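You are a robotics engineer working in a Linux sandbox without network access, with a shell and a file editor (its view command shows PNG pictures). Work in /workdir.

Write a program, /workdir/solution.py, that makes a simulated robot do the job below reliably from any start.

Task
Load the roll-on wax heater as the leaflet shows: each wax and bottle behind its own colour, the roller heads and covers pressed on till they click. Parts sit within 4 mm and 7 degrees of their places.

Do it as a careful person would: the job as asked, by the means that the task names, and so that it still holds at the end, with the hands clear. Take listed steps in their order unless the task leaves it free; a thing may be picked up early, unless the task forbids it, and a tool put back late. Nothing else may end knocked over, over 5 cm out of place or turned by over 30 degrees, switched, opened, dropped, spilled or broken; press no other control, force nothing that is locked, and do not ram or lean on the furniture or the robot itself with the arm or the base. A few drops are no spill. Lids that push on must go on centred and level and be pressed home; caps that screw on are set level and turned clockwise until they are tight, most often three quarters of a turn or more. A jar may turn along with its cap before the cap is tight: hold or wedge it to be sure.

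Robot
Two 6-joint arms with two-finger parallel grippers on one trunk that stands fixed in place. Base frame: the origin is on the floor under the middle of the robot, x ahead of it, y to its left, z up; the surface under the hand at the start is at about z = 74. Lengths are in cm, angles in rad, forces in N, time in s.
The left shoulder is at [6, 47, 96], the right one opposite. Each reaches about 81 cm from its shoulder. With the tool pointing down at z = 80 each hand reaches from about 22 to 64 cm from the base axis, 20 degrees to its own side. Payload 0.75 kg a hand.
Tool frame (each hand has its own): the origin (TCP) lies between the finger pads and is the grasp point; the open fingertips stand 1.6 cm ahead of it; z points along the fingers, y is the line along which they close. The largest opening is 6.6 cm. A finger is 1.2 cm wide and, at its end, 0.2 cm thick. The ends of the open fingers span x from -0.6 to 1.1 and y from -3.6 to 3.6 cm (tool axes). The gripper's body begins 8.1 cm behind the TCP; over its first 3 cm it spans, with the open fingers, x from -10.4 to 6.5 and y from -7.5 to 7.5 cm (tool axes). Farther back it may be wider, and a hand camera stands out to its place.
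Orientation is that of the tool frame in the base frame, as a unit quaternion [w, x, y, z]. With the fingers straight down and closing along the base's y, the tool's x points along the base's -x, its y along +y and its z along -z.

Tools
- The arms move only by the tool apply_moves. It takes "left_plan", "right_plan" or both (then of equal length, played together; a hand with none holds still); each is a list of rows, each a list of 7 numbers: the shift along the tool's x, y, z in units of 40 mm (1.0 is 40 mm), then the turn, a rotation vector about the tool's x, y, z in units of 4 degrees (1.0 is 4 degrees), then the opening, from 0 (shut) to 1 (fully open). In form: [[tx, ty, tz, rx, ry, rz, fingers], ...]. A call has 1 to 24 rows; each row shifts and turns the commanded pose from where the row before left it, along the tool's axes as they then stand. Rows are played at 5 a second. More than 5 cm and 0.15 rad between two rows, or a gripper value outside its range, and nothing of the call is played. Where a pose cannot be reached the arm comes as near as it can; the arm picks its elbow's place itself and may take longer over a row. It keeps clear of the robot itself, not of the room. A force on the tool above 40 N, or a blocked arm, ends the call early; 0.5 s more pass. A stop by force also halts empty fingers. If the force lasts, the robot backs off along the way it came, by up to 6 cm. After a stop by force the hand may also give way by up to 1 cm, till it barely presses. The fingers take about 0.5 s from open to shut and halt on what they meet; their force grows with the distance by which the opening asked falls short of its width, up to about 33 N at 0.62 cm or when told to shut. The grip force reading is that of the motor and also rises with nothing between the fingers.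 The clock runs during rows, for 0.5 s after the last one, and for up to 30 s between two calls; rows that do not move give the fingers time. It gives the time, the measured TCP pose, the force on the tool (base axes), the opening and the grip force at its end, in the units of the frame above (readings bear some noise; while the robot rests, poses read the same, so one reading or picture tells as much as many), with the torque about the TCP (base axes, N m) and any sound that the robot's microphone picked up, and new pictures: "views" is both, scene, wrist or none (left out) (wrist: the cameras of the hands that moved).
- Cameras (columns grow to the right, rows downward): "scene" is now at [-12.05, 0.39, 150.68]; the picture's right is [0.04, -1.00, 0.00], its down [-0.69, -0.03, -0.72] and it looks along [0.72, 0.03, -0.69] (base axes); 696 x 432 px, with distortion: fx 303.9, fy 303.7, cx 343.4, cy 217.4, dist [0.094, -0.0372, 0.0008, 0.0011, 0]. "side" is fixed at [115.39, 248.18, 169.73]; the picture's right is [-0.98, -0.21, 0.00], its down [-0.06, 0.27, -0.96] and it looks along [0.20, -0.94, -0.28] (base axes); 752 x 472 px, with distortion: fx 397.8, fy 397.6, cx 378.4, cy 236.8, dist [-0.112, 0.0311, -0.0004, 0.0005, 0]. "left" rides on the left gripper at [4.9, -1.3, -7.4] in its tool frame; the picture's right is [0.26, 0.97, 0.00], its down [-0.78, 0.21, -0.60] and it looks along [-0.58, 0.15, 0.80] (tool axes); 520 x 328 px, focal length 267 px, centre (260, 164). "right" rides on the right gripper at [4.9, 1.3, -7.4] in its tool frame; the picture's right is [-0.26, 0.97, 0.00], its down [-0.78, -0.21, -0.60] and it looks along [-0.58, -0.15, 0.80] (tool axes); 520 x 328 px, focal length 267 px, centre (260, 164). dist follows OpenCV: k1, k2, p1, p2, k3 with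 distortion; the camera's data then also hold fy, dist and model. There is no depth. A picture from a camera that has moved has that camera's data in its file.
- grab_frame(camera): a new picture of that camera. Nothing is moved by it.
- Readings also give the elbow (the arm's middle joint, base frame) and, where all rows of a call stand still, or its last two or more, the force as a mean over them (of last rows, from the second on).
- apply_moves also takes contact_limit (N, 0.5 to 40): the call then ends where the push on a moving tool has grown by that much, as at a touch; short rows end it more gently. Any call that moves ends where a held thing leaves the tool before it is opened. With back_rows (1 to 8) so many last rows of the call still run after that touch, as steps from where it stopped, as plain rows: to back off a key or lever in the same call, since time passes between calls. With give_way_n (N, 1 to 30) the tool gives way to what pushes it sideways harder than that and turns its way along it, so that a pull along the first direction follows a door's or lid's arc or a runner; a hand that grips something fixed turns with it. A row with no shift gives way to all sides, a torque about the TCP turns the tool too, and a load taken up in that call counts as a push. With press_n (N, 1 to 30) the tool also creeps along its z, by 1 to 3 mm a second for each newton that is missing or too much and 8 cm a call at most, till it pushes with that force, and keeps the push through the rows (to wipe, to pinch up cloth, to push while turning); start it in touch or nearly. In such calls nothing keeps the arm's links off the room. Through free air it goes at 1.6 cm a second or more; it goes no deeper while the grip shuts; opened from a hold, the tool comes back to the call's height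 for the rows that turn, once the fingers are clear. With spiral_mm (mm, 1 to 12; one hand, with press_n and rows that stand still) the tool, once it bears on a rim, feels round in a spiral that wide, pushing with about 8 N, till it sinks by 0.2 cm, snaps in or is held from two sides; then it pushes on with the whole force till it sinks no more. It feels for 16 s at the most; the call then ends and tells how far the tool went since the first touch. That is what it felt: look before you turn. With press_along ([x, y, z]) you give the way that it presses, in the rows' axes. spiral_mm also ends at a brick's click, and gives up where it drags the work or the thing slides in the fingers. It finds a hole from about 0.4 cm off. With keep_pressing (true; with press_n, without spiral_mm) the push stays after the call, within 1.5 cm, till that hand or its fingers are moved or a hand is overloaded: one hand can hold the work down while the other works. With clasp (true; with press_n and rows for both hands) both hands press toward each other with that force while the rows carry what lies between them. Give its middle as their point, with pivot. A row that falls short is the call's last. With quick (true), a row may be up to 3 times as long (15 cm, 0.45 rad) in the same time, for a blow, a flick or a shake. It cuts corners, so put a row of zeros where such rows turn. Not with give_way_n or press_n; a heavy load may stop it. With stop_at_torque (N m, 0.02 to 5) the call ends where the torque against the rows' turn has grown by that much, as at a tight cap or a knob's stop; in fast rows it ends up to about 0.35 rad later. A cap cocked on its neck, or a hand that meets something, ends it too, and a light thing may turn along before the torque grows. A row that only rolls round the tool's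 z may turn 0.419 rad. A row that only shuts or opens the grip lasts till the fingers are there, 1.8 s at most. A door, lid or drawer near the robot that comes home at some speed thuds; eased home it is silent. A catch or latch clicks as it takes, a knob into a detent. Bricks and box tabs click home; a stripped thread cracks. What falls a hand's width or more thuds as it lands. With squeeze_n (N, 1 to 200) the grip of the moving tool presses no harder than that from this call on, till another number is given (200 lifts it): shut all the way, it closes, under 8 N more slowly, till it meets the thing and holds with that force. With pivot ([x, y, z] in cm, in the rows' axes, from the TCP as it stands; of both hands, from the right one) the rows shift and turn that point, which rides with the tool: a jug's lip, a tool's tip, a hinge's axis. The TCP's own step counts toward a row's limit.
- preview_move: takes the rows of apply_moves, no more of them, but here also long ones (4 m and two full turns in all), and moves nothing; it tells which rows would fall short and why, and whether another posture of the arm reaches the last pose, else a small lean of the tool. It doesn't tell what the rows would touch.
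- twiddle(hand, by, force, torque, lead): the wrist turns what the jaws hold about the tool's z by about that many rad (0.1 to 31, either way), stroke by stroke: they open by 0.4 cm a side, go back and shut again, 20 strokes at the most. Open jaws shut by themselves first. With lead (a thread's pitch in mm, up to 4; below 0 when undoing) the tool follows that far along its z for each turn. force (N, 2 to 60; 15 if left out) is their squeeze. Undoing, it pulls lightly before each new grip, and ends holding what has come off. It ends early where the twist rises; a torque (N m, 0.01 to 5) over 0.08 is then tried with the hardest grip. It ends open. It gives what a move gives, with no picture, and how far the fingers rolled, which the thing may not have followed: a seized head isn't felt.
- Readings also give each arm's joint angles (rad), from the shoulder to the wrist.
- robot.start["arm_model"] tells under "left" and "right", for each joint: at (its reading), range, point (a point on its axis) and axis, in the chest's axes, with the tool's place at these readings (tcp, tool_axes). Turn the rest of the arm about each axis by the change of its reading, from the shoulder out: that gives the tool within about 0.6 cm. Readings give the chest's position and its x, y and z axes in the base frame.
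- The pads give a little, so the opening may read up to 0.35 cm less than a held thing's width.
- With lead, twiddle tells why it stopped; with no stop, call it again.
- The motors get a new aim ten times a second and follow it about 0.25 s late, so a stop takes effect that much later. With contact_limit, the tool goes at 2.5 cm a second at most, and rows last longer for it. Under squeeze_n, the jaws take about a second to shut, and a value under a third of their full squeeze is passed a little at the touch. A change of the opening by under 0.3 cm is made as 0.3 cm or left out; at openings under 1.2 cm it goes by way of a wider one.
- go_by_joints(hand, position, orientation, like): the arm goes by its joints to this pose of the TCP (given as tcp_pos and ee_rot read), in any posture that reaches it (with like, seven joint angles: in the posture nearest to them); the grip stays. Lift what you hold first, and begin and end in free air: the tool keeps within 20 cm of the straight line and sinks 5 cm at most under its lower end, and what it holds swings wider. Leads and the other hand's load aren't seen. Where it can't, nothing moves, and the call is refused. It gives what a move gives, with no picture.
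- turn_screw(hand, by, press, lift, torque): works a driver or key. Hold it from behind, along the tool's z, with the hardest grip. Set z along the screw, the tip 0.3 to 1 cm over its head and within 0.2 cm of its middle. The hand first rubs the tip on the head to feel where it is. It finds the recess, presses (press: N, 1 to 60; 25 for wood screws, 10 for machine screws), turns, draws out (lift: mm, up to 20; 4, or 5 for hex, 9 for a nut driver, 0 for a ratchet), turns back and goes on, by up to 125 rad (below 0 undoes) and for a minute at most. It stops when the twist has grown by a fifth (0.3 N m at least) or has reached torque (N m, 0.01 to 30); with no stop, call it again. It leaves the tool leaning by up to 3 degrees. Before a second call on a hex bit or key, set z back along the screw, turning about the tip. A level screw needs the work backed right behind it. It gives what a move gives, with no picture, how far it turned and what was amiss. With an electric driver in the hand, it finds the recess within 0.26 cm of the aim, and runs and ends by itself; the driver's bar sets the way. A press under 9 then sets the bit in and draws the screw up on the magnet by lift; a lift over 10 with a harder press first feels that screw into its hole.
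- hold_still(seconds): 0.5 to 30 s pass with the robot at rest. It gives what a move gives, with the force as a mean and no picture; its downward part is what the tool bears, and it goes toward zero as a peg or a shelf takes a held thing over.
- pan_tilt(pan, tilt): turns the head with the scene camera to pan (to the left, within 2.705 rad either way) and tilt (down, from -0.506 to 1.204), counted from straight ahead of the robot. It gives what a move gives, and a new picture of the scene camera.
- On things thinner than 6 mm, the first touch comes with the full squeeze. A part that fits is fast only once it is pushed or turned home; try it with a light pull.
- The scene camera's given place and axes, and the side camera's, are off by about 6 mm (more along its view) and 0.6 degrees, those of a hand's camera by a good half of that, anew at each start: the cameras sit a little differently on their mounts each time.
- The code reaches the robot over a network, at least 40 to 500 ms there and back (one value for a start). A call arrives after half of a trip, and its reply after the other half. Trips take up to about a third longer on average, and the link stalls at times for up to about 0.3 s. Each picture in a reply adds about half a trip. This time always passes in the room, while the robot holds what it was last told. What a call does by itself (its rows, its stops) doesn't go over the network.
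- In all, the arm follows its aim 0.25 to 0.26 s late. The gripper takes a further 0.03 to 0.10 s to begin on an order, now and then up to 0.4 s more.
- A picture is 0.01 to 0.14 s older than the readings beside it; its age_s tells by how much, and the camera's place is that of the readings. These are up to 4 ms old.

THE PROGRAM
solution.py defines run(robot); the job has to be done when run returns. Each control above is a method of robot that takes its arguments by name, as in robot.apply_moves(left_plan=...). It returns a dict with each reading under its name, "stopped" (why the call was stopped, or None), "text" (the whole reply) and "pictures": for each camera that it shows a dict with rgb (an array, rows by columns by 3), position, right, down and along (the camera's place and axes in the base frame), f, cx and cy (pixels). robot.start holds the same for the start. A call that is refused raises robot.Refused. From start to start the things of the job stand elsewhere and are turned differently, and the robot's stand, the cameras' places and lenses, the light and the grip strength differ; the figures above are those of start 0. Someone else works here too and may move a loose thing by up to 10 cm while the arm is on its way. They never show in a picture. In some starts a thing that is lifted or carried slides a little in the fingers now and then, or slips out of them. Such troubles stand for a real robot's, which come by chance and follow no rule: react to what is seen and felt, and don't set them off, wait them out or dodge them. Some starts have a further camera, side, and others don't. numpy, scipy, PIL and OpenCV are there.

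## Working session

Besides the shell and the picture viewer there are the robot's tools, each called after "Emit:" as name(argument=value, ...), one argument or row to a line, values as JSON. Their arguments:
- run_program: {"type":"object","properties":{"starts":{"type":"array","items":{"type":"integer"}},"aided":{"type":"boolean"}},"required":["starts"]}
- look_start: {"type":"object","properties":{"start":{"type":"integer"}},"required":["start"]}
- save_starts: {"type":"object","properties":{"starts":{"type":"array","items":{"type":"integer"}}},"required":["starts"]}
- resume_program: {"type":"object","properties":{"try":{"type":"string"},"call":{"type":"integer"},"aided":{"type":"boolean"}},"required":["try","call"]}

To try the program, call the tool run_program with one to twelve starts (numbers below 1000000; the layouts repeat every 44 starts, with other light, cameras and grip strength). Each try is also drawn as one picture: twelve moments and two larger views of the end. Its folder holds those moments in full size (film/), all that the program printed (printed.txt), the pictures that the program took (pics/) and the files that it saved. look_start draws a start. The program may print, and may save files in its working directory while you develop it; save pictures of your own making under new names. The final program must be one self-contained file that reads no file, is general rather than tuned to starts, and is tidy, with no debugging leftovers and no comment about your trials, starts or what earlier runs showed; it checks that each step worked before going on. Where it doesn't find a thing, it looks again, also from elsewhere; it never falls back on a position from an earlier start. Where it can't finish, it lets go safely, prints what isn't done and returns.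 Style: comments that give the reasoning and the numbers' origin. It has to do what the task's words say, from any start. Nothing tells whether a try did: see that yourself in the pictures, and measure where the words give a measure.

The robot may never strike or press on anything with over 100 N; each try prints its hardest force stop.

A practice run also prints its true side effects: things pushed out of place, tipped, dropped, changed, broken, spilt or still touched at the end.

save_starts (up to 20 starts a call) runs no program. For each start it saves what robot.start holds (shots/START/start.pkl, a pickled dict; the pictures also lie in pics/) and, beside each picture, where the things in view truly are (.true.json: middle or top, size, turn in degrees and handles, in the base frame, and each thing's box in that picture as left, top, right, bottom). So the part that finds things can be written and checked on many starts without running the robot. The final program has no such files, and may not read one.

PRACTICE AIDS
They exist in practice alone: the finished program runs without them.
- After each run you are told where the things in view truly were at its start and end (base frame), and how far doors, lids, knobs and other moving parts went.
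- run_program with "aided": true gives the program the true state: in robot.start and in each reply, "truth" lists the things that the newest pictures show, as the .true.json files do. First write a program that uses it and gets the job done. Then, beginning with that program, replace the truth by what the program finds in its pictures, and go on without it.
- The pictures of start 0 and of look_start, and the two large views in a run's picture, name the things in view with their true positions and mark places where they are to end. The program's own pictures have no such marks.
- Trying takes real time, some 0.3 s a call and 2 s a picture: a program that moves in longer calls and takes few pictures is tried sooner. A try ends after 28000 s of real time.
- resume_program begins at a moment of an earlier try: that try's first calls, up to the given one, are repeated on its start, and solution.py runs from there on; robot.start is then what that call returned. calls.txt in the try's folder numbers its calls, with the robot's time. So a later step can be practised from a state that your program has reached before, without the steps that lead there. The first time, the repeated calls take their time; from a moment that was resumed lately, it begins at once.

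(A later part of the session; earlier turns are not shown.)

```bash
cd /workdir; ls; wc -l src/*.py tmp/dbg.py tmp/spy.py; cat build.sh; cat tmp/dbg.py; cat tmp/spy.py; cat tmp/v.sh
```

```text
__pycache__
build.sh
pics
runs
shots
solution.py
src
src_bak_1610
src_bak_1800
start0
tmp
   72 src/a_geom.py
  151 src/b_parts.py
  139 src/b_shapes.py
  112 src/c_seek.py
  342 src/c_view.py
  186 src/d_arm.py
   59 src/e_eye.py
  125 src/f_table.py
   96 src/g_survey.py
  115 src/h_dock.py
  291 src/i_load.py
   55 src/j_job.py
  114 tmp/dbg.py
   21 tmp/spy.py
 1878 total
#!/bin/bash
# usage: build.sh extra files...
cd /workdir; cat src/a_geom.py src/b_shapes.py src/b_parts.py src/c_view.py src/c_seek.py src/[d-j]_*.py "$@" > solution.py; python3 -m py_compile solution.py


import time
LOG=open('debug.txt','w')
def say(*a): print(*a,file=LOG,flush=True)
def f2(v): return '['+' '.join('%.2f'%x for x in np.ravel(v))+']'
def tw(t): return 'r'+f2(np.degrees(t[:3]))+' p'+f2(t[3:])
def truth_rel(W,part,goalp=None):
    T=W.robot.truth
    if not T: return ''
    d=[t for t in T if 'dock' in t['name']]
    c=[t for t in T if shape_of(t['name']) and np.allclose(shape_of(t['name']).size,part.shape.size)]
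    if not d or not c: return ''
    t=min(c,key=lambda t:np.linalg.norm(t['centre']-part.middle)); D=standing(*d[0]['centre'][:2],TABLE,d[0]['yaw'])
    return 'true mid %s yaw %.0f tilt %.0f'%(f2(D.inverse().carry(t['centre'])),wrap(t['yaw']-d[0]['yaw'],180),t['tilt'])
def rel(W,b):
    P=W.dock.pose.inverse()*b.pose
    return 'mid %s foot %s yaw %.1f lean %.1f sup %.2f/%d'%(f2(P.carry((0,0,b.shape.size[2]/2))),f2(P.p),wrap(P.yaw,180),P.lean,b.support,b.shown)
def overlay(view,bodies,screens,sc=2):
    im=cv2.resize((255*(view.rgb[:,:,::-1]/255.)**.8).astype('u1'),None,fx=sc,fy=sc,interpolation=cv2.INTER_CUBIC)
    for b in bodies:
        t=Trace(view,b,[*bodies,*screens])
        if not len(t): continue
        t.search(3); w=t.misfit(.7)[2]
        for p,a,k in zip(t.pixels,t.along,w):
            p=(p+.5)*sc-.5
            cv2.line(im,tuple(((p-a*1.5)*8).astype(int)),tuple(((p+a*1.5)*8).astype(int)),(0,255,255) if k>.5 else (0,0,255),1,cv2.LINE_AA,3)
    return im[::-1,::-1]
def wrapm(cls,name):
    def deco(f):
        old=getattr(cls,name); setattr(cls,name,lambda *a,**k:f(old,*a,**k)); return f
    return deco
@wrapm(Loader,'measure')
def _(old,W,views,part,screens,*a,**k):
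    if SINGLE and len(views)>1:
        for v in views:
            keep=[(b,b.pose) for b in W.loaded]; b=Body(part.shape,part.pose,part.spread); b.prior=part.prior
            if part in W.loaded: continue
            old(W,[copy.copy(v)],b,screens,*a,**k); say('      single',rel(W,b))
            for x,p in keep: x.pose=p
    before=part.pose
    r=old(W,views,part,screens,*a,**k)
    say(f'   #{len(W.robot.log)} v{len(views)}',rel(W,part),truth_rel(W,part),'| chg',tw(part.pose.twist_from(before)))
    bodies=list({id(x):x for x in [part,*W.loaded]}.values())
    cv2.imwrite('m%04d.jpg'%len(W.robot.log),np.hstack([overlay(v,bodies,screens) for v in views]))
    P=lambda p:(p.p,p.R)
    SHOTS.append((len(W.robot.log),[(v.rgb,P(v.frame),P(v.mount),v.focal,v.centre,np.packbits(v.free)) for v in views],[(b.shape.size,b.shape.spots[:1],P(b.pose)) for b in bodies],[(b.shape.size,b.shape.blocks,P(b.pose)) for b in screens]))
    return r
@wrapm(Surveyor,'confirm')
def _(old,W,hand,reply,part):
    b=part.pose; r=old(W,hand,reply,part); say(f'  #{len(W.robot.log)} confirm',r,tw(part.pose.twist_from(b)),'err',f2(hand.error[0]),f2(np.degrees(rotvec(hand.error[1])))); return r
@wrapm(Loader,'plan')
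def _(old,W,seat,part,hands,*a):
    r=old(W,seat,part,hands,*a)
    if len(hands)>1: say('  plan',f2(part.pose.p),r and (r[0].name,*r[1:]))
    return r
@wrapm(Arm,'play')
def _(old,h,*a,**k):
    try: r=old(h,*a,**k)
    except Trouble as e: say(f'  #{len(h.robot.log)} TROUBLE',e,h.robot.last['text'][:300].split('time:')[0]); raise
    extra={k:v for k,v in r.items() if 'sound' in k or 'hear' in k}
    if (VERBOSE and h.held) or extra or 'click' in r['text']: say(f'      #{len(h.robot.log)} {h.name[0]} miss',tw(h.read.twist_from(h.aim)),'F',f2(h.force),'w',h.width,extra or '')
    return r
@wrapm(Surveyor,'find_dock')
def _(old,W,*a,**k):
    old(W,*a,**k); say(f'#{len(W.robot.log)} dock',f2(W.dock.pose.p),'%.1f'%W.dock.pose.yaw,[(t['centre'],t['yaw']) for t in W.robot.truth if 'dock' in t['name']])
SINGLE=False; VERBOSE=True; SHOTS=[]
def snapshot(W):
    P=lambda p:(p.p.tolist(),p.R.tolist())
    idx=lambda b:[i for i,x in enumerate(W.seats) if x.kind.shape is b.shape][0]
    return dict(model=W.robot.start['arm_model'],dock=P(W.dock.pose),loose=[(idx(b),P(b.pose),W.hands.index(b.finder),float(b.score)) for b in W.loose],
        seats=[(x.part and P(x.part.pose),x.done) for x in W.seats],
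        hands=[(P(h.mount),float(h.mount_support),[e.tolist() for e in h.error],[(q.tolist(),[x.tolist() for x in e]) for q,e in h.errors],h.lag.tolist(),P(h.command),P(h.aim)) for h in W.hands])
def restore(robot,S):
    robot.start=dict(robot.start,arm_model=S['model'],pictures=dict(left=None,right=None)); robot.last=robot.start
    cal=Hand.calibrate; Hand.calibrate=lambda h,p:None; W=JOB(robot); Hand.calibrate=cal
    W.dock=Body(dock_shape(),Pose(*S['dock']))
    for i,p,f,sc in S['loose']:
        b=Body(W.seats[i].kind.shape,Pose(*p),W.STANDING); b.finder=W.hands[f]; b.score=sc; W.loose.append(b)
    for x,(p,d) in zip(W.seats,S['seats']):
        if p: x.part=Body(x.kind.shape,Pose(*p),sigmas(0.2,0.7,0.04,0.03))
        x.done=d
    A=np.array
    for h,(m,ms,e,es,lag,c,a) in zip(W.hands,S['hands']):
        h.mount=Pose(*m); h.mount_support=ms; h.error=tuple(map(A,e)); h.errors=[(A(q),tuple(map(A,x))) for q,x in es]; h.lag=A(lag); h.command=Pose(*c); h.aim=Pose(*a)
    return W
STATE=None; JOB=Job
def work(robot):
    try:
        if STATE: W=restore(robot,STATE)
        else:
            W=Job(robot)
            W.find_dock(); W.survey(W.hands)
            W.slide_dock()
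        for seat in W.seats[:NSEATS]:
            if seat.done: continue
            say(f'#{len(robot.log)} SEAT',seat.name,'t',robot.last['time'],'cpu %.0f'%time.process_time())
            open('state_%s.txt'%seat.name.replace(' ','_'),'w').write(repr((robot.last['time'],snapshot(W))))
            if seat.below is None or seat.below.done: W.fill(seat)
            if not seat.done and STOP: break
        for h in W.hands: W.park(h)
    except Exception as e:
        import traceback; say(traceback.format_exc()); print(repr(e))
    finally:
        pickle.dump(SHOTS,open('shots.pkl','wb'))
NSEATS=14; STOP=True
_print=print
def print(*a,**k):
    if 'file' not in k: say('!!!',*a)
    _print(*a,**k)
@wrapm(Surveyor,'survey')
def _(old,W,hands):
    old(W,hands); say(f'#{len(W.robot.log)} survey',[(f2(b.pose.p[:2]),round(float(b.score),2)) for b in W.loose],'missing',sum(W.missing().values()))



import pickle
np.set_printoptions(precision=2,suppress=True,linewidth=200)
class Spy:
    def __init__(s,robot): s.r=robot; s.start=robot.start; s.Refused=robot.Refused; s.log=[]; s.tag=''; s.last=robot.start; s.truth=robot.start.get('truth',[])
    def __getattr__(s,n):
        def f(**k):
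            r=getattr(s.r,n)(**k); s.log.append(dict(r,tag=s.tag,call=n,args=k)); s.last=r if 'time' in r else s.last; s.truth=r.get('truth') or s.truth; return r
        return f
def shape_of(name):
    if 'dock' in name: return dock_shape()
    if 'piece' in name: return piece_shape()
    if 'cartridge' in name: return cartridge_shape(name.split()[0])
    if 'roller' in name: return head_shape()
    if 'cover' in name: return cover_shape()
    if 'bottle' in name: return bottle_shape('blue' if 'clean' in name else 'purple')
def run(robot):
    robot=Spy(robot)
    try: work(robot)
    finally: pickle.dump(robot.log,open('log.pkl','wb'))
#!/bin/bash
# short debug view
cut -c1-${W:-175} runs/$1/debug.txt | grep -v "confirm True" | awk '!/ miss / || /heard/ || $(NF-2)+0>14' | sed 's/| chg.*//' | grep -v '^  File\|^    [~^a-zA-Z]'
```

```bash
cd /workdir; cat src/a_geom.py src/b_shapes.py src/b_parts.py
```

```text
import copy
import itertools
from collections import Counter
from functools import cached_property, lru_cache

import cv2
import numpy as np
from scipy.spatial.transform import Rotation

# ---------------------------------------------------------------- geometry
# Lengths are cm and angles degrees unless a name or comment says otherwise.
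EX, EY, EZ = np.eye(3)


def unit(v):
    return v / np.maximum(np.linalg.norm(v, axis=-1, keepdims=True), 1e-12)


def turn(axis, degrees):
    return Rotation.from_rotvec(np.radians(degrees) * unit(np.asarray(axis, float))).as_matrix()


def rotvec(R):
    return Rotation.from_matrix(R).as_rotvec()


def wrap(degrees, period=360.0):
    return (degrees + period / 2) % period - period / 2


class Pose:
    """A rigid placement: rotation matrix R and position p."""

    def __init__(self, p=(0, 0, 0), R=np.eye(3)):
        self.p, self.R = np.array(p, float), np.array(R, float)

    def __mul__(self, other):
        return Pose(self.p + self.R @ other.p, self.R @ other.R)

    def inverse(self):
        return Pose(-self.R.T @ self.p, self.R.T)

    def carry(self, points):
        return np.asarray(points, float) @ self.R.T + self.p

    def shifted(self, shift):
        return Pose(self.p + shift, self.R)

    def moved(self, twist):
        """Turned about its own origin by twist[:3] (rad), shifted by twist[3:]; base axes."""
        return Pose(self.p + twist[3:], Rotation.from_rotvec(twist[:3]).as_matrix() @ self.R)

    def twist_from(self, other):
        return np.r_[rotvec(self.R @ other.R.T), self.p - other.p]

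    @property
    def yaw(self):
        return np.degrees(np.arctan2(self.R[1, 0], self.R[0, 0]))

    @property
    def lean(self):
        return np.degrees(np.arccos(np.clip(self.R[2, 2], -1, 1)))


def standing(x, y, z, yaw):
    return Pose((x, y, z), turn(EZ, yaw))


def sigmas(lean, yaw, across, height):
    """Standard deviations of a twist from those of lean, yaw (degrees), place and height."""
    return np.r_[np.radians([lean, lean, yaw]), across, across, height]


# ------------------------------------------------------------------ shapes
COLOURS = ("blue", "honey", "rose", "aloe", "purple", "pale", "dull", "lilac")


class Shape:
    """What a thing shows to a camera: its edges, and the convex blocks that hide what is behind.

    The origin is the middle of the foot, x runs along the length and z is up. Each edge sample
    has a direction and a contrast: +1 where the side given by `side` is the brighter one, -1
    where it is the darker one, 0 where that depends on light and background."""

    def __init__(self, size, clear=False, hand=False, spacing=0.6):
        self.samples, self.blocks, self.rods, self.spots = [], [], [], []
        self.size, self.clear, self.hand, self.spacing = np.array(size, float), clear, hand, spacing
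        self.round = size[0] == size[1]

    def line(self, a, b, side=(0, 0, 0), contrast=0, weight=1.0, margin=0.25):
        a, b = np.array(a, float), np.array(b, float)
        length = np.linalg.norm(b - a)
        count = max(1, int(round((length - 2 * margin) / self.spacing)))
        for s in margin + (np.arange(count) + 0.5) / count * (length - 2 * margin):
            self.samples.append(np.r_[a + (b - a) * s / length, (b - a) / length, side, contrast, weight])

    def rectangle(self, size, z, at=(0, 0), **edge):
        corners = [np.array([at[0] + i * size[0] / 2, at[1] + j * size[1] / 2, z])
                   for i, j in ((-1, -1), (1, -1), (1, 1), (-1, 1))]
        for a, b in zip(corners, corners[1:] + corners[:1]):
            self.line(a, b, side=np.cross(EZ, unit(b - a)), **edge)

    def uprights(self, size, low, high, at=(0, 0), **edge):
        for i in (-1, 1):
            for j in (-1, 1):
                x, y = at[0] + i * size[0] / 2, at[1] + j * size[1] / 2
                self.line((x, y, low), (x, y, high), **edge)

    def circle(self, radius, z, at=(0, 0), side=None, contrast=0, weight=1.0):
        for a in np.linspace(0, 2 * np.pi, int(2 * np.pi * radius / self.spacing), endpoint=False):
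            out = np.array([np.cos(a), np.sin(a), 0])
            self.samples.append(np.r_[(*at, z) + radius * out, np.cross(EZ, out), side or -out, contrast, weight])

    def block(self, size, low, high, at=(0, 0)):
        self.blocks.append((at[0], at[1], size[0] / 2, size[1] / 2, low, high, False))

    def rod(self, a, b, radius):
        self.rods.append((np.array(a, float), np.array(b, float), radius))

    def cylinder(self, radius, low, high, at=(0, 0)):
        self.rod((*at, low), (*at, high), radius)
        self.blocks.append((at[0], at[1], radius, radius, low, high, True))

    def paint(self, colour, xs, ys, zs):
        """Marks a grid of points on the surface as having this colour."""
        self.spots += [(x, y, z, COLOURS.index(colour)) for x in xs for y in ys for z in zs]

    def box(self, size, low, high, at=(0, 0), **edge):
        self.block(size, low, high, at)
        self.rectangle(size, low, at, **edge)
        self.rectangle(size, high, at, **edge)
        self.uprights(size, low, high, at, **edge)

    def walls(self, outer, inner, low, high, at=(0, 0)):
        for s in (-1, 1):
            self.block(((outer[0] - inner[0]) / 2, outer[1]), low, high,
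                       (at[0] + s * (outer[0] + inner[0]) / 4, at[1]))
            self.block((outer[0], (outer[1] - inner[1]) / 2), low, high,
                       (at[0], at[1] + s * (outer[1] + inner[1]) / 4))

    def include(self, other, at):
        self.samples += list(other.samples + np.r_[at, np.zeros(8)])
        self.blocks += list(other.blocks + (at[0], at[1], 0, 0, at[2], at[2], 0))
        self.spots += list(other.spots + (*at, 0))
        self.rods += [(a + at, b + at, radius) for a, b, radius in other.rods]

    def finish(self):
        self.samples = np.array(self.samples, float).reshape(-1, 11)
        self.blocks = np.array(self.blocks, float).reshape(-1, 7)
        self.spots = np.array(self.spots, float).reshape(-1, 4)
        return self

    @cached_property
    def hull(self):
        """Points along the edges of the blocks, at most 1.5 cm apart."""
        points = []
        for x, y, half_x, half_y, low, high, is_round in self.blocks:
            half = np.array([half_x, half_y, (high - low) / 2])
            lattice = np.array(list(itertools.product(*(np.linspace(-1, 1, 2 + int(h / 0.75)) for h in half))))
            lattice = lattice[(np.abs(lattice) == 1).sum(1) >= 2]
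            if is_round:
                lattice[:, :2] = unit(lattice[:, :2])
            points.append(lattice * half + (x, y, (low + high) / 2))
        return np.vstack(points)

    def distance(self, points):
        """From the nearest of these points (own axes) to the nearest block."""
        b = self.blocks
        flat = np.abs(points[:, None, :2] - b[:, :2])
        level = np.where(b[:, 6], np.maximum(np.linalg.norm(flat, axis=2) - b[:, 2], 0),
                         np.linalg.norm(np.maximum(flat - b[:, 2:4], 0), axis=2))
        height = np.maximum(np.maximum(b[:, 4] - points[:, 2:], points[:, 2:] - b[:, 5]), 0)
        return np.hypot(level, height).min()

    def edges(self, eye):
        """The edge samples, with the outlines of round parts as seen from `eye` (own axes)."""
        rows = [self.samples]
        for a, b, radius in self.rods:
            axis = unit(b - a)
            towards = eye - a - axis * (axis @ (eye - a))
            cos = min(radius / max(np.linalg.norm(towards), 1e-6), 1)
            steps = np.arange(0.4, np.linalg.norm(b - a) - 0.3, self.spacing)[:, None]
            for s in (-1, 1):
                out = cos * unit(towards) + s * np.sqrt(1 - cos ** 2) * np.cross(axis, unit(towards))
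                rows.append(np.c_[a + radius * out + steps * axis,
                                  np.tile(np.r_[axis, -out, 0, 1], (len(steps), 1))])
        return np.vstack(rows)

    def hides(self, eye, points):
        """Which points lie behind a block as seen from `eye` (all in own axes).

        The blocks count 0.3 mm smaller, so that a point on a near edge is not hidden by them."""
        hidden = np.zeros(len(points), bool)
        if not len(self.blocks) or not len(points):
            return hidden
        b = self.blocks
        ray = points - eye
        ray = np.where(np.abs(ray) < 1e-9, 1e-9, ray)[:, None]
        low = np.c_[b[:, :2] - b[:, 2:4], b[:, 4]] + 0.03
        high = np.c_[b[:, :2] + b[:, 2:4], b[:, 5]] - 0.03
        t0, t1 = (low - eye) / ray, (high - eye) / ray
        enter, leave = np.minimum(t0, t1).max(2), np.maximum(t0, t1).min(2)
        for k in np.flatnonzero(b[:, 6]):
            d, o = ray[:, 0, :2], eye[:2] - b[k, :2]
            a, mid = (d * d).sum(1), -d @ o
            square = mid ** 2 - a * (o @ o - (b[k, 2] - 0.03) ** 2)
            root = np.sqrt(np.maximum(square, 0))
            enter[:, k] = np.maximum(enter[:, k], (mid - root) / a)
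            leave[:, k] = np.where(square > 0, np.minimum(leave[:, k], (mid + root) / a), -1)
        return ((enter < leave) & (enter < 1) & (leave > 0)).any(1)



# ------------------------------------------------------------------- parts
# All sizes were measured by fitting these models to close pictures from the hand cameras.
TABLE, TRAY = 74.0, 74.4
AREA = np.array([[19, -58, 70], [76, 60, 80]])
WAXES = ("honey", "rose", "aloe")
PLATE, RIM, FLOOR = 1.35, 3.35, 0.55
SOCKETS = {"honey": (-8.0, 0.76), "rose": (0.0, 0.76), "aloe": (8.0, 0.76)}
RINGS = {"blue": (-14.6, 0.76), "purple": (14.6, 0.76)}


def dock_shape(load=()):
    """The dock, as one with the shapes that stand on it at the given places."""
    s = Shape((34.5, 9.8, RIM))
    for shape, foot in load:
        if not shape.clear:
            s.include(shape, foot)
    s.block((34.2, 9.5), 0, PLATE - 0.1)
    s.rectangle((34.4, 9.7), PLATE - 0.1, contrast=1, weight=0.3, margin=0.8)
    outer, inner, chamfer = (7.57, 4.92), (6.56, 3.97), (6.96, 4.25)
    for colour, at in SOCKETS.items():
        s.walls(outer, inner, PLATE, RIM - 0.25, at)
        s.walls(outer, chamfer, PLATE, RIM, at)
        s.rectangle(outer, PLATE, at, contrast=-1)
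        s.rectangle(outer, RIM, at, weight=0.7)
        s.uprights(outer, PLATE, RIM, at, weight=0.7)
        s.rectangle(inner, PLATE, at, contrast=1)
        s.rectangle(chamfer, RIM, at, weight=0.3)
        s.rectangle((6.57, 2.18), PLATE, (at[0], -3.2), margin=0.4)
        s.paint(colour, at[0] + np.linspace(-2.8, 2.8, 5), (-4.0, -2.4), [PLATE])
    for colour, at in RINGS.items():
        s.cylinder(2.03, PLATE, RIM, at)
        s.circle(2.03, PLATE, at, contrast=-1)
        s.circle(2.03, RIM, at, weight=0.7)
        s.rectangle((3.56, 2.18), PLATE, (at[0], -3.2), margin=0.4)
        s.paint(colour, at[0] + np.array([-1.4, -1.2, 1.2, 1.4]), (-3.8, -2.6), [PLATE])
    return s.finish()


def piece_shape():
    s = Shape((6.4, 3.8, 8.5))
    s.box((6.4, 3.8), 0, 7.8)
    s.walls((5.8, 3.16), (5.1, 2.5), 7.7, 8.2)
    s.walls((5.8, 3.16), (5.5, 2.86), 7.7, 8.5)
    for size, z, weight in (((5.8, 3.16), 7.8, 0.7), ((5.8, 3.16), 8.5, 0.7), ((5.1, 2.5), 7.8, 0.7), ((5.1, 2.5), 8.2, 0.4)):
        s.rectangle(size, z, weight=weight)
    s.uprights((5.8, 3.16), 7.8, 8.5, weight=0.7)
    for y in (-1.9, 1.9):
        for k in (-1, 1):
            s.line((k * 0.89, y, 4.9), (k * 0.89, y, 5.9), side=(k, 0, 0), contrast=1, margin=0)
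    s.paint("purple", (-2.4, 2.4), (-1.9, 1.9), (2.6, 4.8, 7))
    s.paint("purple", (-3.2, 3.2), (-1, 1), (2.6, 4.8, 7))
    s.paint("purple", (-1.2, 0, 1.2), (-0.5, 0.5), [7.8])
    return s.finish()


def cartridge_shape(colour):
    s = Shape((5.0, 2.4, 10.6))
    s.box((5.0, 2.4), 0, 9.8)
    s.box((4.2, 1.56), 9.8, 10.42, weight=0.5)
    s.rectangle((4.09, 1.24), 10.6, weight=0.5)
    s.block((4.09, 1.24), 10.42, 10.6)
    for y in (-1.2, 1.2):
        for k, z in ((-1, 2.6), (1, 7.45)):
            s.line((k * 2.03, y, 2.6), (k * 2.03, y, 7.45), side=(-k, 0, 0), contrast=1)
            s.line((-2.03, y, z), (2.03, y, z), side=(0, 0, -k), contrast=1)
    s.paint(colour, (-1.8, 0, 1.8), (-1.2, 1.2), (0.7, 8, 9.3))
    s.paint(colour, (-2.5, 2.5), (-0.6, 0.6), (1, 5, 9))
    s.paint(colour, (-1.5, 0, 1.5), [0], [10.6])
    return s.finish()


def head_shape():
    s = Shape((5.0, 2.4, 2.8))
    s.box((5.0, 2.4), 0, 1.38)
    s.rod((-2.2, 0, 2.14), (2.2, 0, 2.14), 0.66)
    s.block((4.6, 0.9), 1.38, 2.6)
    for x in (-2.5, 2.5):
        s.block((0.25, 1.38), 1.38, 2.68, (x * 0.95, 0))
        s.line((x, -0.69, 2.68), (x, 0.69, 2.68))
        for y in (-0.69, 0.69):
            s.line((x, y, 1.38), (x, y, 2.68))
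    s.paint("pale", (-1.8, 0, 1.8), (-1.2, 1.2), [0.7])
    s.paint("pale", (-1.8, 0, 1.8), [0], [2.7])
    s.paint("dull", (-3.4, 3.4), (-0.8, 0.8), [0.6])
    s.paint("dull", (-1.2, 1.2), (-2.2, 2.2), [0])
    return s.finish()


def cover_shape():
    s = Shape((6.4, 3.8, 5.85), clear=True)
    s.box((6.4, 3.8), 0, 5.85)
    s.paint("lilac", (-2.4, 0, 2.4), (-1.2, 1.2), [5.85])
    s.paint("lilac", (-2.4, 2.4), (-1.9, 1.9), (1, 4))
    s.paint("lilac", (-3.2, 3.2), [0], (1, 4))
    return s.finish()


def bottle_shape(colour):
    s = Shape((3.2, 3.2, 9.45))
    s.cylinder(1.62, 0, 6.6)
    s.block((2, 2), 6.6, 7.5)
    s.cylinder(1.15, 7.5, 9.4)
    for z in (7.5, 9.4):
        s.circle(1.15, z)
    for z, side in ((1.35, 1), (1.95, -1)):
        s.circle(1.62, z, side=(0, 0, side), contrast=1)
    s.circle(1.52, 0.05, weight=0.5)
    s.paint(colour, (-1.62, 1.62), [0], (2.5, 4, 6))
    s.paint(colour, [0], (-1.62, 1.62), (2.5, 4, 6))
    s.paint("pale", (-0.5, 0.5), (-0.5, 0.5), [9.4])
    return s.finish()


def finger_corners(width, side, z):
    """The section of a finger at the tool's z: it is a wedge that widens toward the hand."""
    back = 1.7 - z
    return [(x, side * (width / 2 + y), z)
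            for x in (-0.3 - 0.3 * back, 0.95 + 0.25 * back) for y in (0, 0.2 + 0.42 * back)]


def block_shape(size):
    s = Shape(size)
    s.block(size[:2], 0, size[2])
    return s.finish()


@lru_cache
def gripper_shape(width):
    """The hand as blocks: fingers in steps, their rail, the brackets across it, the motor."""
    s = Shape((21, 15, -20), hand=True)
    for side in (-1, 1):
        for high, low in itertools.pairwise((1.7, 0.6, -0.6, -1.8, -3.2, -5, -8.1)):
            corners = np.array(finger_corners(width, side, max((low + high) / 2 - 0.2, -5.5)))[:, :2]
            s.block(np.ptp(corners, axis=0), low, high, corners.mean(0))
    s.block((6.4, 15), -11.1, -8.1)
    s.block((16.9, 5.4), -12.5, -8.1, (-1.95, 0))
    s.block((7.5, 7.5), -20, -11.1)
    return s.finish()


def finger_outline():
    """The edges of the open fingers as their own camera sees them against a lighter ground."""
    s = Shape((0, 0, 0), spacing=0.25)
    for k in (-1, 1):
        near, far = (0.84, k * 3.3, 1.62), (-0.17, k * 3.3, 1.58)
        s.line(near, far, side=(0, k, 0), contrast=-1, margin=0.1)
        s.line(far, (-1.89, k * 3.74, -3.5), side=(0, k, 0), contrast=-1, margin=0.1)
        s.line(near, (1.99, k * 5.66, -3.95), side=(-1, 0, 0), contrast=-1, margin=0.1)
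    return s.finish()
```

```bash
cd /workdir; cat src/c_view.py src/c_seek.py
```

```text
# ------------------------------------------------------------------ vision
# Middle and half width of the hues (degrees) of the first five COLOURS, measured on the parts.
HUES = ((205, 22), (42, 17), (335, 22), (105, 30), (270, 24))


class View:
    """One picture. `frame` is the tool (or head camera) it was taken from; a fit corrects it."""

    def __init__(self, picture, frame, spread, mask=None):
        self.rgb = picture["rgb"]
        self.image = self.rgb.astype(np.float32)
        self.height, self.width = self.rgb.shape[:2]
        self.focal = np.array([picture["f"], picture.get("fy", picture["f"])])
        # The given centre counts from the picture's corner, an array's index from a pixel's middle.
        self.centre = np.array([picture["cx"], picture["cy"]]) - 0.5
        self.dist = np.array(picture.get("dist", np.zeros(5)), float)
        axes = Rotation.from_matrix(np.array([picture[k] for k in ("right", "down", "along")]).T)
        self.read = frame
        self.mount = frame.inverse() * Pose(picture["position"], axes.as_matrix())
        self.frame = self.prior = frame
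        self.spread, self.reductions = spread, {}
        self.free = np.ones((self.height, self.width), bool) if mask is None else mask

    @property
    def camera(self):
        return self.frame * self.mount

    @property
    def inner(self):
        """The free pixels without the picture's border, which stands for all that lies outside."""
        return np.pad(self.free[1:-1, 1:-1], 1)

    def reduced(self, distance):
        """This view with pixels of about 1.5 mm at that distance, if its own are much finer."""
        k = int(np.clip(round(0.15 * self.focal[0] / distance), 1, 3))
        if k not in self.reductions:
            small = copy.copy(self)
            small.__dict__.pop("edge_maps", None), small.__dict__.pop("colour_maps", None)
            small.height, small.width = self.height // k, self.width // k
            small.image = cv2.resize(self.image[:small.height * k, :small.width * k],
                                     (small.width, small.height), interpolation=cv2.INTER_AREA)
            small.free = self.free[k // 2::k, k // 2::k][:small.height, :small.width]
            small.focal, small.centre = self.focal / k, (self.centre + 0.5) / k - 0.5
            self.reductions[k] = small
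        self.reductions[k].frame = self.frame
        return self.reductions[k]

    def project(self, points):
        """Pixels and depths of points in the base frame."""
        local = self.camera.inverse().carry(points)
        xy = local[..., :2] / np.maximum(local[..., 2:], 0.1)
        if self.dist.any():
            k1, k2, p1, p2, k3 = self.dist[:5]
            x, y = xy[..., 0], xy[..., 1]
            r2 = np.minimum(x * x + y * y, 2.5)
            scale = 1 + r2 * (k1 + r2 * (k2 + r2 * k3))
            xy = np.stack([x * scale + 2 * p1 * x * y + p2 * (r2 + 2 * x * x),
                           y * scale + p1 * (r2 + 2 * y * y) + 2 * p2 * x * y], -1)
        return xy * self.focal + self.centre, local[..., 2]

    def slopes(self, points):
        """How the pixels change with the points: one 2 x 3 matrix each."""
        pixels, _ = self.project(points)
        return np.stack([self.project(points + 0.01 * e)[0] - pixels for e in np.eye(3)], -1) / 0.01

    def ground(self, pixels, z):
        """Where the rays of these pixels meet the level z."""
        flat = (np.asarray(pixels, float).reshape(-1, 1, 2) - self.centre) / self.focal
        xy = cv2.undistortPoints(flat, np.eye(3), self.dist).reshape(-1, 2)
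        camera = self.camera
        rays = np.c_[xy, np.ones(len(xy))] @ camera.R.T
        return camera.p + rays * ((z - camera.p[2]) / rays[:, 2:])

    def sees(self, pixels, depth, margin=3):
        """Which projected points are inside the picture and clear of the hand's own fingers."""
        x, y = np.round(pixels[..., 0]).astype(int), np.round(pixels[..., 1]).astype(int)
        inside = (depth > 2) & (x >= margin) & (y >= margin) \
            & (x < self.width - margin) & (y < self.height - margin)
        return inside & self.free[np.clip(y, 0, self.height - 1), np.clip(x, 0, self.width - 1)]

    def patch(self, points):
        """The pixels within the outline of these points."""
        mask = np.zeros((self.height, self.width), np.uint8)
        pixels = np.clip(self.project(points)[0], -5000, 5000).round().astype(np.int32)
        return cv2.fillConvexPoly(mask, cv2.convexHull(pixels), 1)

    @cached_property
    def edge_maps(self):
        """For each of 16 directions, how much like an edge across it each pixel's surroundings are."""
        smooth = cv2.GaussianBlur(self.image, (0, 0), 0.9)
        gx, gy = (cv2.Sobel(smooth, cv2.CV_32F, dx, 1 - dx) / 8 for dx in (1, 0))
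        xx, yy, xy = (cv2.GaussianBlur(m.mean(2), (0, 0), 0.7) for m in (gx * gx, gy * gy, gx * gy))
        strength = np.hypot(xx - yy, 2 * xy)
        angle = 0.5 * np.arctan2(2 * xy, xx - yy)
        # Strong and faint edges count alike from 3 grey levels a pixel on; only ridges count.
        ridge = strength / np.maximum(cv2.dilate(strength, np.ones((3, 3), np.uint8)), 1e-3)
        edge = strength / (strength + 3.0 ** 2) * ridge ** 2
        maps = []
        for k in range(16):
            match = edge * np.cos(angle - k * np.pi / 16) ** 24
            match = cv2.GaussianBlur(cv2.dilate(match, np.ones((3, 3), np.uint8)), (0, 0), 1.2)
            # Print and clutter have edges everywhere, which is no evidence of this one.
            maps.append(match - 0.7 * cv2.blur(match, (25, 25)))
        return np.array(maps) * self.inner

    @cached_property
    def colour_maps(self):
        """For each of COLOURS, how much like it each pixel is (0 to 1)."""
        smooth = cv2.GaussianBlur(self.image, (0, 0), 0.7)
        # The table and the fingers are grey and fill most of a picture: they give the colour cast.
        plain = smooth[::4, ::4].reshape(-1, 3) + 1
        plain = plain[(np.ptp(plain, axis=1) < 0.3 * plain.max(1)) & (plain.max(1) > 40) & (plain.max(1) < 235)]
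        if len(plain):
            smooth = smooth / np.median(plain / plain.mean(1, keepdims=True), 0).astype(np.float32)
        hue, saturation, value = cv2.split(cv2.cvtColor(smooth, cv2.COLOR_RGB2HSV))
        vivid = np.clip((saturation - 0.12) / 0.12, 0, 1) * np.clip((saturation * value - 10) / 10, 0, 1)
        maps = [vivid * np.clip((width - np.abs(wrap(hue - middle))) / 8 + 0.5, 0, 1) for middle, width in HUES]
        # Pale is brighter than the table, or than the ground around it where that is a dark tray.
        around = cv2.medianBlur(np.clip(value, 0, 255).astype(np.uint8), 41)
        level = np.clip(around, 50, max(np.median(value), 50))
        pale = (1 - vivid) * np.clip((value / level - 1.05) / 0.35, 0, 1)
        maps += [pale, 1 - pale]
        # The clear covers only tint what is behind them: green falls 2 to 15 % short of red and blue.
        red, green, blue = cv2.split(smooth)
        tint = ((red + blue) / 2 - green) / (value + 10)
        lilac = np.clip(np.minimum(tint - 0.01, 0.2 - tint) / 0.025, 0, 1) * (blue > green)
        # Where they mirror a lamp they are white instead.
        maps.append(np.maximum(lilac, 0.7 * pale))
        return np.array(maps, np.float32) * self.inner

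    def sample(self, pixels, image=None):
        """Interpolated values at an array of pixels."""
        image = self.image if image is None else image
        flat = pixels.reshape(len(pixels), -1, 2).astype(np.float32)
        values = cv2.remap(image, flat[..., 0], flat[..., 1], cv2.INTER_CUBIC,
                           borderMode=cv2.BORDER_REPLICATE)
        return values.reshape(pixels.shape[:-1] + image.shape[2:])


class Body:
    """A shape with its present best pose, and how far that may be off (None: taken as it is)."""

    def __init__(self, shape, pose, spread=None):
        self.shape, self.pose, self.prior, self.spread = shape, pose, pose, spread

    @property
    def middle(self):
        return self.pose.carry((0, 0, self.shape.size[2] / 2))

    @property
    def corners(self):
        return self.pose.carry(self.shape.size * list(itertools.product((-0.5, 0.5), (-0.5, 0.5), (0, 1))))


def gap(movers, obstacles, enough=5.0):
    """The least distance between two sets of bodies, or `enough` if it is more."""
    for a, b in itertools.product(movers, obstacles):
        reach = (np.linalg.norm(a.shape.size) + np.linalg.norm(b.shape.size)) / 2
        if np.linalg.norm(a.middle - b.middle) < reach + enough:
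            enough = min(enough, *(x.shape.distance((x.pose.inverse() * y.pose).carry(y.shape.hull))
                                   for x, y in ((a, b), (b, a))))
    return enough


def in_sight(eye, points, owner, bodies):
    """Which points of `owner` no body hides. Clear plastic hides only its own far edges."""
    keep = np.ones(len(points), bool)
    for body in bodies:
        back = body.pose.inverse()
        # A hand hides nothing from its own camera beyond what that picture's mask covers.
        if (body is owner or not body.shape.clear) and not (body.shape.hand and np.linalg.norm(back.carry(eye)) < 11):
            keep[keep] = ~body.shape.hides(back.carry(eye), back.carry(points[keep]))
    return keep


class Trace:
    """The edges of one body that one view can see, and the picture's steps across them."""
    STEP = 0.5

    def __init__(self, view, body, bodies):
        self.view, self.body = view, body
        eye = view.camera.p
        rows = body.shape.edges(body.pose.inverse().carry(eye))
        points = body.pose.carry(rows[:, :3])
        keep = view.sees(*view.project(points))
        self.index = np.flatnonzero(keep)
        rows, points = rows[keep], points[keep]
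        keep = in_sight(eye, points, body, bodies)
        rows, points, self.index = rows[keep], points[keep], self.index[keep]
        slopes = view.slopes(points)
        along = np.einsum("nij,nj->ni", slopes, rows[:, 3:6] @ body.pose.R.T)
        side = np.einsum("nij,nj->ni", slopes, rows[:, 6:9] @ body.pose.R.T)
        self.local = rows[:, :3]
        self.pixels = view.project(points)[0]
        self.length = np.linalg.norm(along, axis=1) * body.shape.spacing
        self.along = unit(along)
        self.normal = self.along[:, ::-1] * (1, -1)
        self.contrast = rows[:, 9] * np.sign((side * self.normal).sum(1))
        # A sample that is foreshortened to a few pixels tells less than a long one.
        self.weight = rows[:, 10] * np.clip(self.length / 6, 0, 1)

    def __len__(self):
        return len(self.local)

    def search(self, reach):
        """Finds the steps of colour within `reach` pixels of each sample, to a part of a pixel."""
        offsets = np.arange(-reach - 1.5, reach + 1.51, self.STEP)
        taps = np.linspace(-0.5, 0.5, 5)[:, None] * np.clip(self.length, 3, 12)[:, None, None]
        grid = self.pixels[:, None, None] + taps[:, :, None] * self.along[:, None, None] \
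            + offsets[:, None] * self.normal[:, None, None]
        profile = self.view.sample(grid).mean(1)
        change = (profile[:, 3:] + profile[:, 2:-1] - profile[:, 1:-2] - profile[:, :-3]) / 2
        bright = change.mean(2)
        strength = np.sqrt((change ** 2).mean(2))
        left, mid, right = strength[:, :-2], strength[:, 1:-1], strength[:, 2:]
        peak = (mid > left) & (mid >= right) & (bright[:, 1:-1] * self.contrast[:, None] >= 0)
        between = 0.5 * (left - right) / np.minimum(left - 2 * mid + right, -1e-6)
        self.found = (offsets[2:-3] + self.STEP / 2) + self.STEP * np.clip(between, -0.5, 0.5)
        # Grain gives steps of some 3 grey levels; beside a strong step, a weak one is its halo.
        nearby = cv2.dilate(mid, np.ones((1, 11), np.uint8))
        self.belief = peak * mid ** 2 / (mid ** 2 + 7.0 ** 2) * (mid / np.maximum(nearby, 1e-3)) ** 2

    def misfit(self, blur):
        """For each sample: how far the likeliest step lies from the model's edge, and its worth."""
        points = self.body.pose.carry(self.local)
        at = ((self.view.project(points)[0] - self.pixels) * self.normal).sum(1)
        miss = self.found - at[:, None]
        odds = self.belief * np.exp(-0.5 * (miss / blur) ** 2)
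        total = odds.sum(1)
        return points, (odds * miss).sum(1) / np.maximum(total, 1e-9), total / (total + 0.15)


def fit(views, bodies, screens=(), blurs=(3, 2, 1.3, 0.8)):
    """Moves the views and the free bodies till the model's edges lie on the pictures' steps.

    Gauss-Newton on all twists at once, each held to its prior by its spread. `blurs` is how many
    pixels a step may lie off in each round; `screens` only hide.
    Leaves on each body `shown`, the amount of its visible edges, and `support`, the share found."""
    free = [b for b in bodies if b.spread is not None]
    slot = {id(x): slice(6 * k, 6 * k + 6) for k, x in enumerate(list(views) + free)}
    stiffness = np.concatenate([1 / x.spread ** 2 for x in list(views) + free])
    traces = []

    def add(view, body, points, slopes, miss, weight):
        J = np.zeros((len(miss), len(stiffness)))
        J[:, slot[id(view)]] = -np.c_[np.cross(points - view.frame.p, slopes), slopes]
        if body.spread is not None:
            J[:, slot[id(body)]] = np.c_[np.cross(points - body.pose.p, slopes), slopes]
        return J.T @ (J * weight[:, None]), J.T @ (weight * miss)

    for blur in blurs:
        traces = [t for t in (Trace(v, b, [*bodies, *screens]) for v in views for b in bodies) if len(t)]
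        for t in traces:
            t.search(2.5 * blur + 1)
        for _ in range(4):
            A = np.diag(stiffness)
            b = -stiffness * np.concatenate([v.frame.twist_from(v.prior) for v in views]
                                            + [x.pose.twist_from(x.prior) for x in free])
            terms = []
            for t in traces:
                points, miss, worth = t.misfit(blur)
                slopes = np.einsum("ni,nij->nj", t.normal, t.view.slopes(points))
                # Neighbouring samples err together, so each counts as if it were 1.5 blurs off.
                terms.append(add(t.view, t.body, points, slopes, miss, worth * t.weight / (1.5 * blur) ** 2))
            for dA, db in terms:
                A, b = A + dA, b + db
            step = np.linalg.solve(A, b)
            for v in views:
                v.frame = v.frame.moved(step[slot[id(v)]])
            for x in free:
                x.pose = x.pose.moved(step[slot[id(x)]])
    for body in bodies:
        mine = [t for t in traces if t.body is body]
        body.shown = sum(t.weight.sum() for t in mine)
        body.support = sum((t.misfit(0.7)[2] * t.weight).sum() for t in mine) / max(body.shown, 1e-9)


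def merit(body):
    """A third of a fitted body's edge samples meet some step of the picture by chance."""
    return (body.support - 0.35) * body.shown


def look_up(view, maps, rows, shifts):
    """The weighted mean of the maps at points (rows: point, map's number, weight), for each shift."""
    rows = rows[::1 + len(rows) // 200]
    pixels = view.project((rows[:, :3] + shifts[:, None]).astype(np.float32))[0]
    x = np.clip(pixels[..., 0] + 0.5, 0, view.width - 1).astype(int)
    y = np.clip(pixels[..., 1] + 0.5, 0, view.height - 1).astype(int)
    return maps[rows[:, 3].astype(int), y, x] @ rows[:, 4] / max(rows[:, 4].sum(), 3)


def scan(view, movers, bodies, shifts, least=0.0):
    """How well the picture shows the movers at each of these shifts: (edges, colours), 0 to 1.

    A sample that a shift takes out of sight counts as not found. Edges are looked up only where
    the colours reach the share `least` of their best, which saves most of the work."""
    eye = view.camera.p
    edges, colours = [], []
    for body in movers:
        t = Trace(view, body, bodies)
        direction = np.round(np.arctan2(t.normal[:, 1], t.normal[:, 0]) * 16 / np.pi).astype(int) % 16
        edges.append(np.c_[body.pose.carry(t.local), direction, t.weight])
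        points = body.pose.carry(body.shape.spots[:, :3])
        keep = view.sees(*view.project(points)) & in_sight(eye, points, body, bodies)
        colours.append(np.c_[points, body.shape.spots[:, 3], np.ones(len(points))][keep])
    colours = look_up(view, view.colour_maps, np.vstack(colours), shifts)
    likely, scores = colours >= least * colours.max(), np.zeros(len(shifts))
    scores[likely] = look_up(view, view.edge_maps, np.vstack(edges), shifts[likely])
    return scores, colours


def grid(u, v, reach, step):
    """Shifts along the directions u and v, on a disc."""
    ticks = np.arange(-int(reach / step), int(reach / step) + 1) * step
    a, b = (m.ravel() for m in np.meshgrid(ticks, ticks))
    keep = np.hypot(a, b) <= reach
    return a[keep, None] * u + b[keep, None] * v


def lock(view, bodies, screens=(), reach=2.0, rolls=(0, -2.5, 2.5, -5, 5), tries=2):
    """Corrects a view whose place is some cm and degrees off, against bodies taken as they are.

    `screens` only hide. Gives the share of the bodies' visible edges that the picture shows."""
    start, camera = view.frame, view.camera
    fixed = [Body(b.shape, b.pose) for b in bodies]
    distance = min(np.linalg.norm(b.middle - camera.p) for b in bodies)
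    guesses = []
    for roll in rolls:
        view.frame = Pose(camera.p, turn(camera.R[:, 2], roll) @ camera.R) * view.mount.inverse()
        small = view.reduced(distance)
        shifts = grid(camera.R[:, 0], camera.R[:, 1], reach, 1.5 * distance / small.focal[0])
        edges, colours = scan(small, fixed, fixed + list(screens), shifts)
        best = np.argmax(edges + 0.5 * colours)
        guesses.append((edges[best] + 0.5 * colours[best], view.frame.shifted(-shifts[best])))
    results = []
    for _, view.frame in [(0, start), *sorted(guesses, key=lambda g: -g[0])[:tries]]:
        fit([view], fixed, screens, (3.5, 2.5, 1.6, 1.0))
        found = sum(b.support * b.shown for b in fixed)
        results.append((sum(map(merit, fixed)), found / max(sum(b.shown for b in fixed), 5), view.frame))
    _, support, view.frame = max(results, key=lambda r: r[0])
    return support


def seeds(view, shape, centre, reach):
    """Places on the table that cover all where the picture has the shape's colours."""
    shifts = grid(EX, EY, reach, 0.7)
    # Beyond the work area lie the leaflet and the floor, whose colours are those of the parts.
    shifts = shifts[np.all((centre + shifts >= AREA[0]) & (centre + shifts <= AREA[1]), axis=1)]
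    scores = np.zeros(len(shifts))
    for yaw in range(0, 180, 45) if len(shifts) else ():
        rows = np.c_[standing(*centre, yaw).carry(shape.spots[:, :3]), shape.spots[:, 3], np.ones(len(shape.spots))]
        scores = np.maximum(scores, look_up(view, view.colour_maps, rows, shifts))
    places = []
    while len(places) < 20 and scores.max(initial=0) > 0.35:
        best = shifts[np.argmax(scores)]
        places.append(centre + best)
        scores[np.linalg.norm(shifts - best, axis=1) < 3] = 0
    return places


def seek(view, shape, place, reach, yaws, screens=()):
    """The best standing pose of a shape within `reach` of a place, as a fitted body with a score."""
    distance = np.linalg.norm(place + (0, 0, shape.size[2] / 2) - view.camera.p)
    small = view.reduced(distance)
    shifts = grid(EX, EY, reach, 1.5 * distance / small.focal[0])
    guesses = []
    for yaw in yaws:
        body = Body(shape, standing(*place, yaw), sigmas(0.7, 8, 1.0, 0.1))
        edges, colours = scan(small, [body], [body, *screens], shifts, least=0.4)
        best = np.argmax(edges + 0.6 * colours)
        body.pose = body.prior = body.pose.shifted(shifts[best])
        guesses.append((edges[best] + 0.6 * colours[best], body))
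    body = max(guesses, key=lambda g: g[0])[1]
    still = copy.copy(view)
    still.prior, still.spread = view.frame, sigmas(0.01, 0.01, 0.01, 0.01)
    fit([still], [body], screens, (2.5, 1.6, 1.0) if small.width == view.width else (4, 2.5, 1.6, 1.0))
    rate(view, body, screens)
    return body


def refind(view, bodies, screens, spread, reach=2.5, tries=6):
    """Fits standing bodies, whose places are some cm off together, and a view that leans by degrees.

    From above, a part is a nest of like rectangles that a fit easily mistakes for each other. So
    it starts from several guesses, and that one wins whose edges are there most and missed least."""
    start, guesses = view.frame, []
    distance = min(np.linalg.norm(b.middle - view.camera.p) for b in bodies)
    shifts = grid(EX, EY, reach, 1.5 * distance / view.reduced(distance).focal[0])
    for lean, yaw in itertools.product(((0, 0), (3, 0), (-3, 0), (0, 3), (0, -3)), (0, 3.5, -3.5)):
        view.frame = start.moved(np.r_[np.radians([*lean, yaw]), 0, 0, 0])
        edges, colours = scan(view.reduced(distance), bodies, [*bodies, *screens], shifts, least=0.4)
        best = np.argmax(edges + 0.3 * colours)
        guesses.append((edges[best] + 0.3 * colours[best], view.frame, shifts[best]))
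    results = []
    for _, view.frame, shift in sorted(guesses, key=lambda g: -g[0])[:tries]:
        seen = [Body(b.shape, b.pose.shifted(shift), spread) for b in bodies]
        fit([view], seen, screens, (5, 3.5, 2.3, 1.5, 1))
        results.append((sum(map(merit, seen)), view.frame, seen))
    _, view.frame, seen = max(results, key=lambda r: r[0])
    for _ in range(2):
        for k, body in enumerate(seen):
            if body.support < 0.75:
                again = seek(view, body.shape, body.pose.p, 1.5, body.pose.yaw + np.array([0, -5, 5]),
                             [*seen[:k], *seen[k + 1:], *screens])
                again.spread = spread
                seen[k] = max(body, again, key=merit)
        fit([view], seen, screens, (2.3, 1.5, 1, 0.8))
    for k, body in enumerate(seen):
        rate(view, body, [*seen[:k], *seen[k + 1:], *screens])
    return seen


def rate(view, body, screens):
    """Leaves on a fitted body a score, and `real`: whether both its edges and colours are there."""
    small = view.reduced(np.linalg.norm(body.middle - view.camera.p))
    body.edges, body.colours = (s[0] for s in scan(small, [body], [body, *screens], np.zeros((1, 3))))
    # A corner of a thing matches by chance more easily than the whole of it.
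    body.score = (body.edges + 0.5 * body.colours) * body.shown / (body.shown + 12)
    body.real = body.score > 0.45 and body.edges > 0.25 and body.colours > 0.3
    return body.real


def detect(view, shapes, centre, reach, known=()):
    """All things of these shapes that stand within reach of a place, best first.

    What mostly shares its pixels, or its ground, with a better or known thing is a part of that."""
    kept, taken = [], np.zeros_like(view.free, np.uint8)
    for body in known:
        taken |= view.patch(body.corners)

    def best_at(shape, place):
        return seek(view, shape, place, 2.8, [0] if shape.round else range(0, 180, 15), [*known, *kept])

    found = [best_at(shape, place) for shape in shapes for place in seeds(view, shape, centre, reach)]
    for body in sorted(found, key=lambda b: -b.score):
        if body.score < 0.35 or any(clash(body, other) for other in [*kept, *known]):
            continue
        if (view.patch(body.corners) & taken).any():
            # The things found since may hide a part of this one.
            body = best_at(body.shape, body.pose.p)
        own = view.patch(body.corners) * view.free
        if body.real and (own & taken).sum() < 0.7 * own.sum() \
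                and not any(clash(body, other) for other in [*kept, *known]):
            kept.append(body)
            taken |= own
    return kept


def clash(a, b):
    """Whether two standing bodies are nearer than real things can be, give or take a centimetre."""
    area = cv2.intersectConvexConvex(*(np.float32(x.corners[[0, 2, 6, 4], :2]) for x in (a, b)))[0]
    return area > min(x.shape.size[0] * x.shape.size[1] for x in (a, b)) / 4 \
        or np.linalg.norm((a.pose.p - b.pose.p)[:2]) < (a.shape.size[1] + b.shape.size[1]) / 2 + 0.6
```

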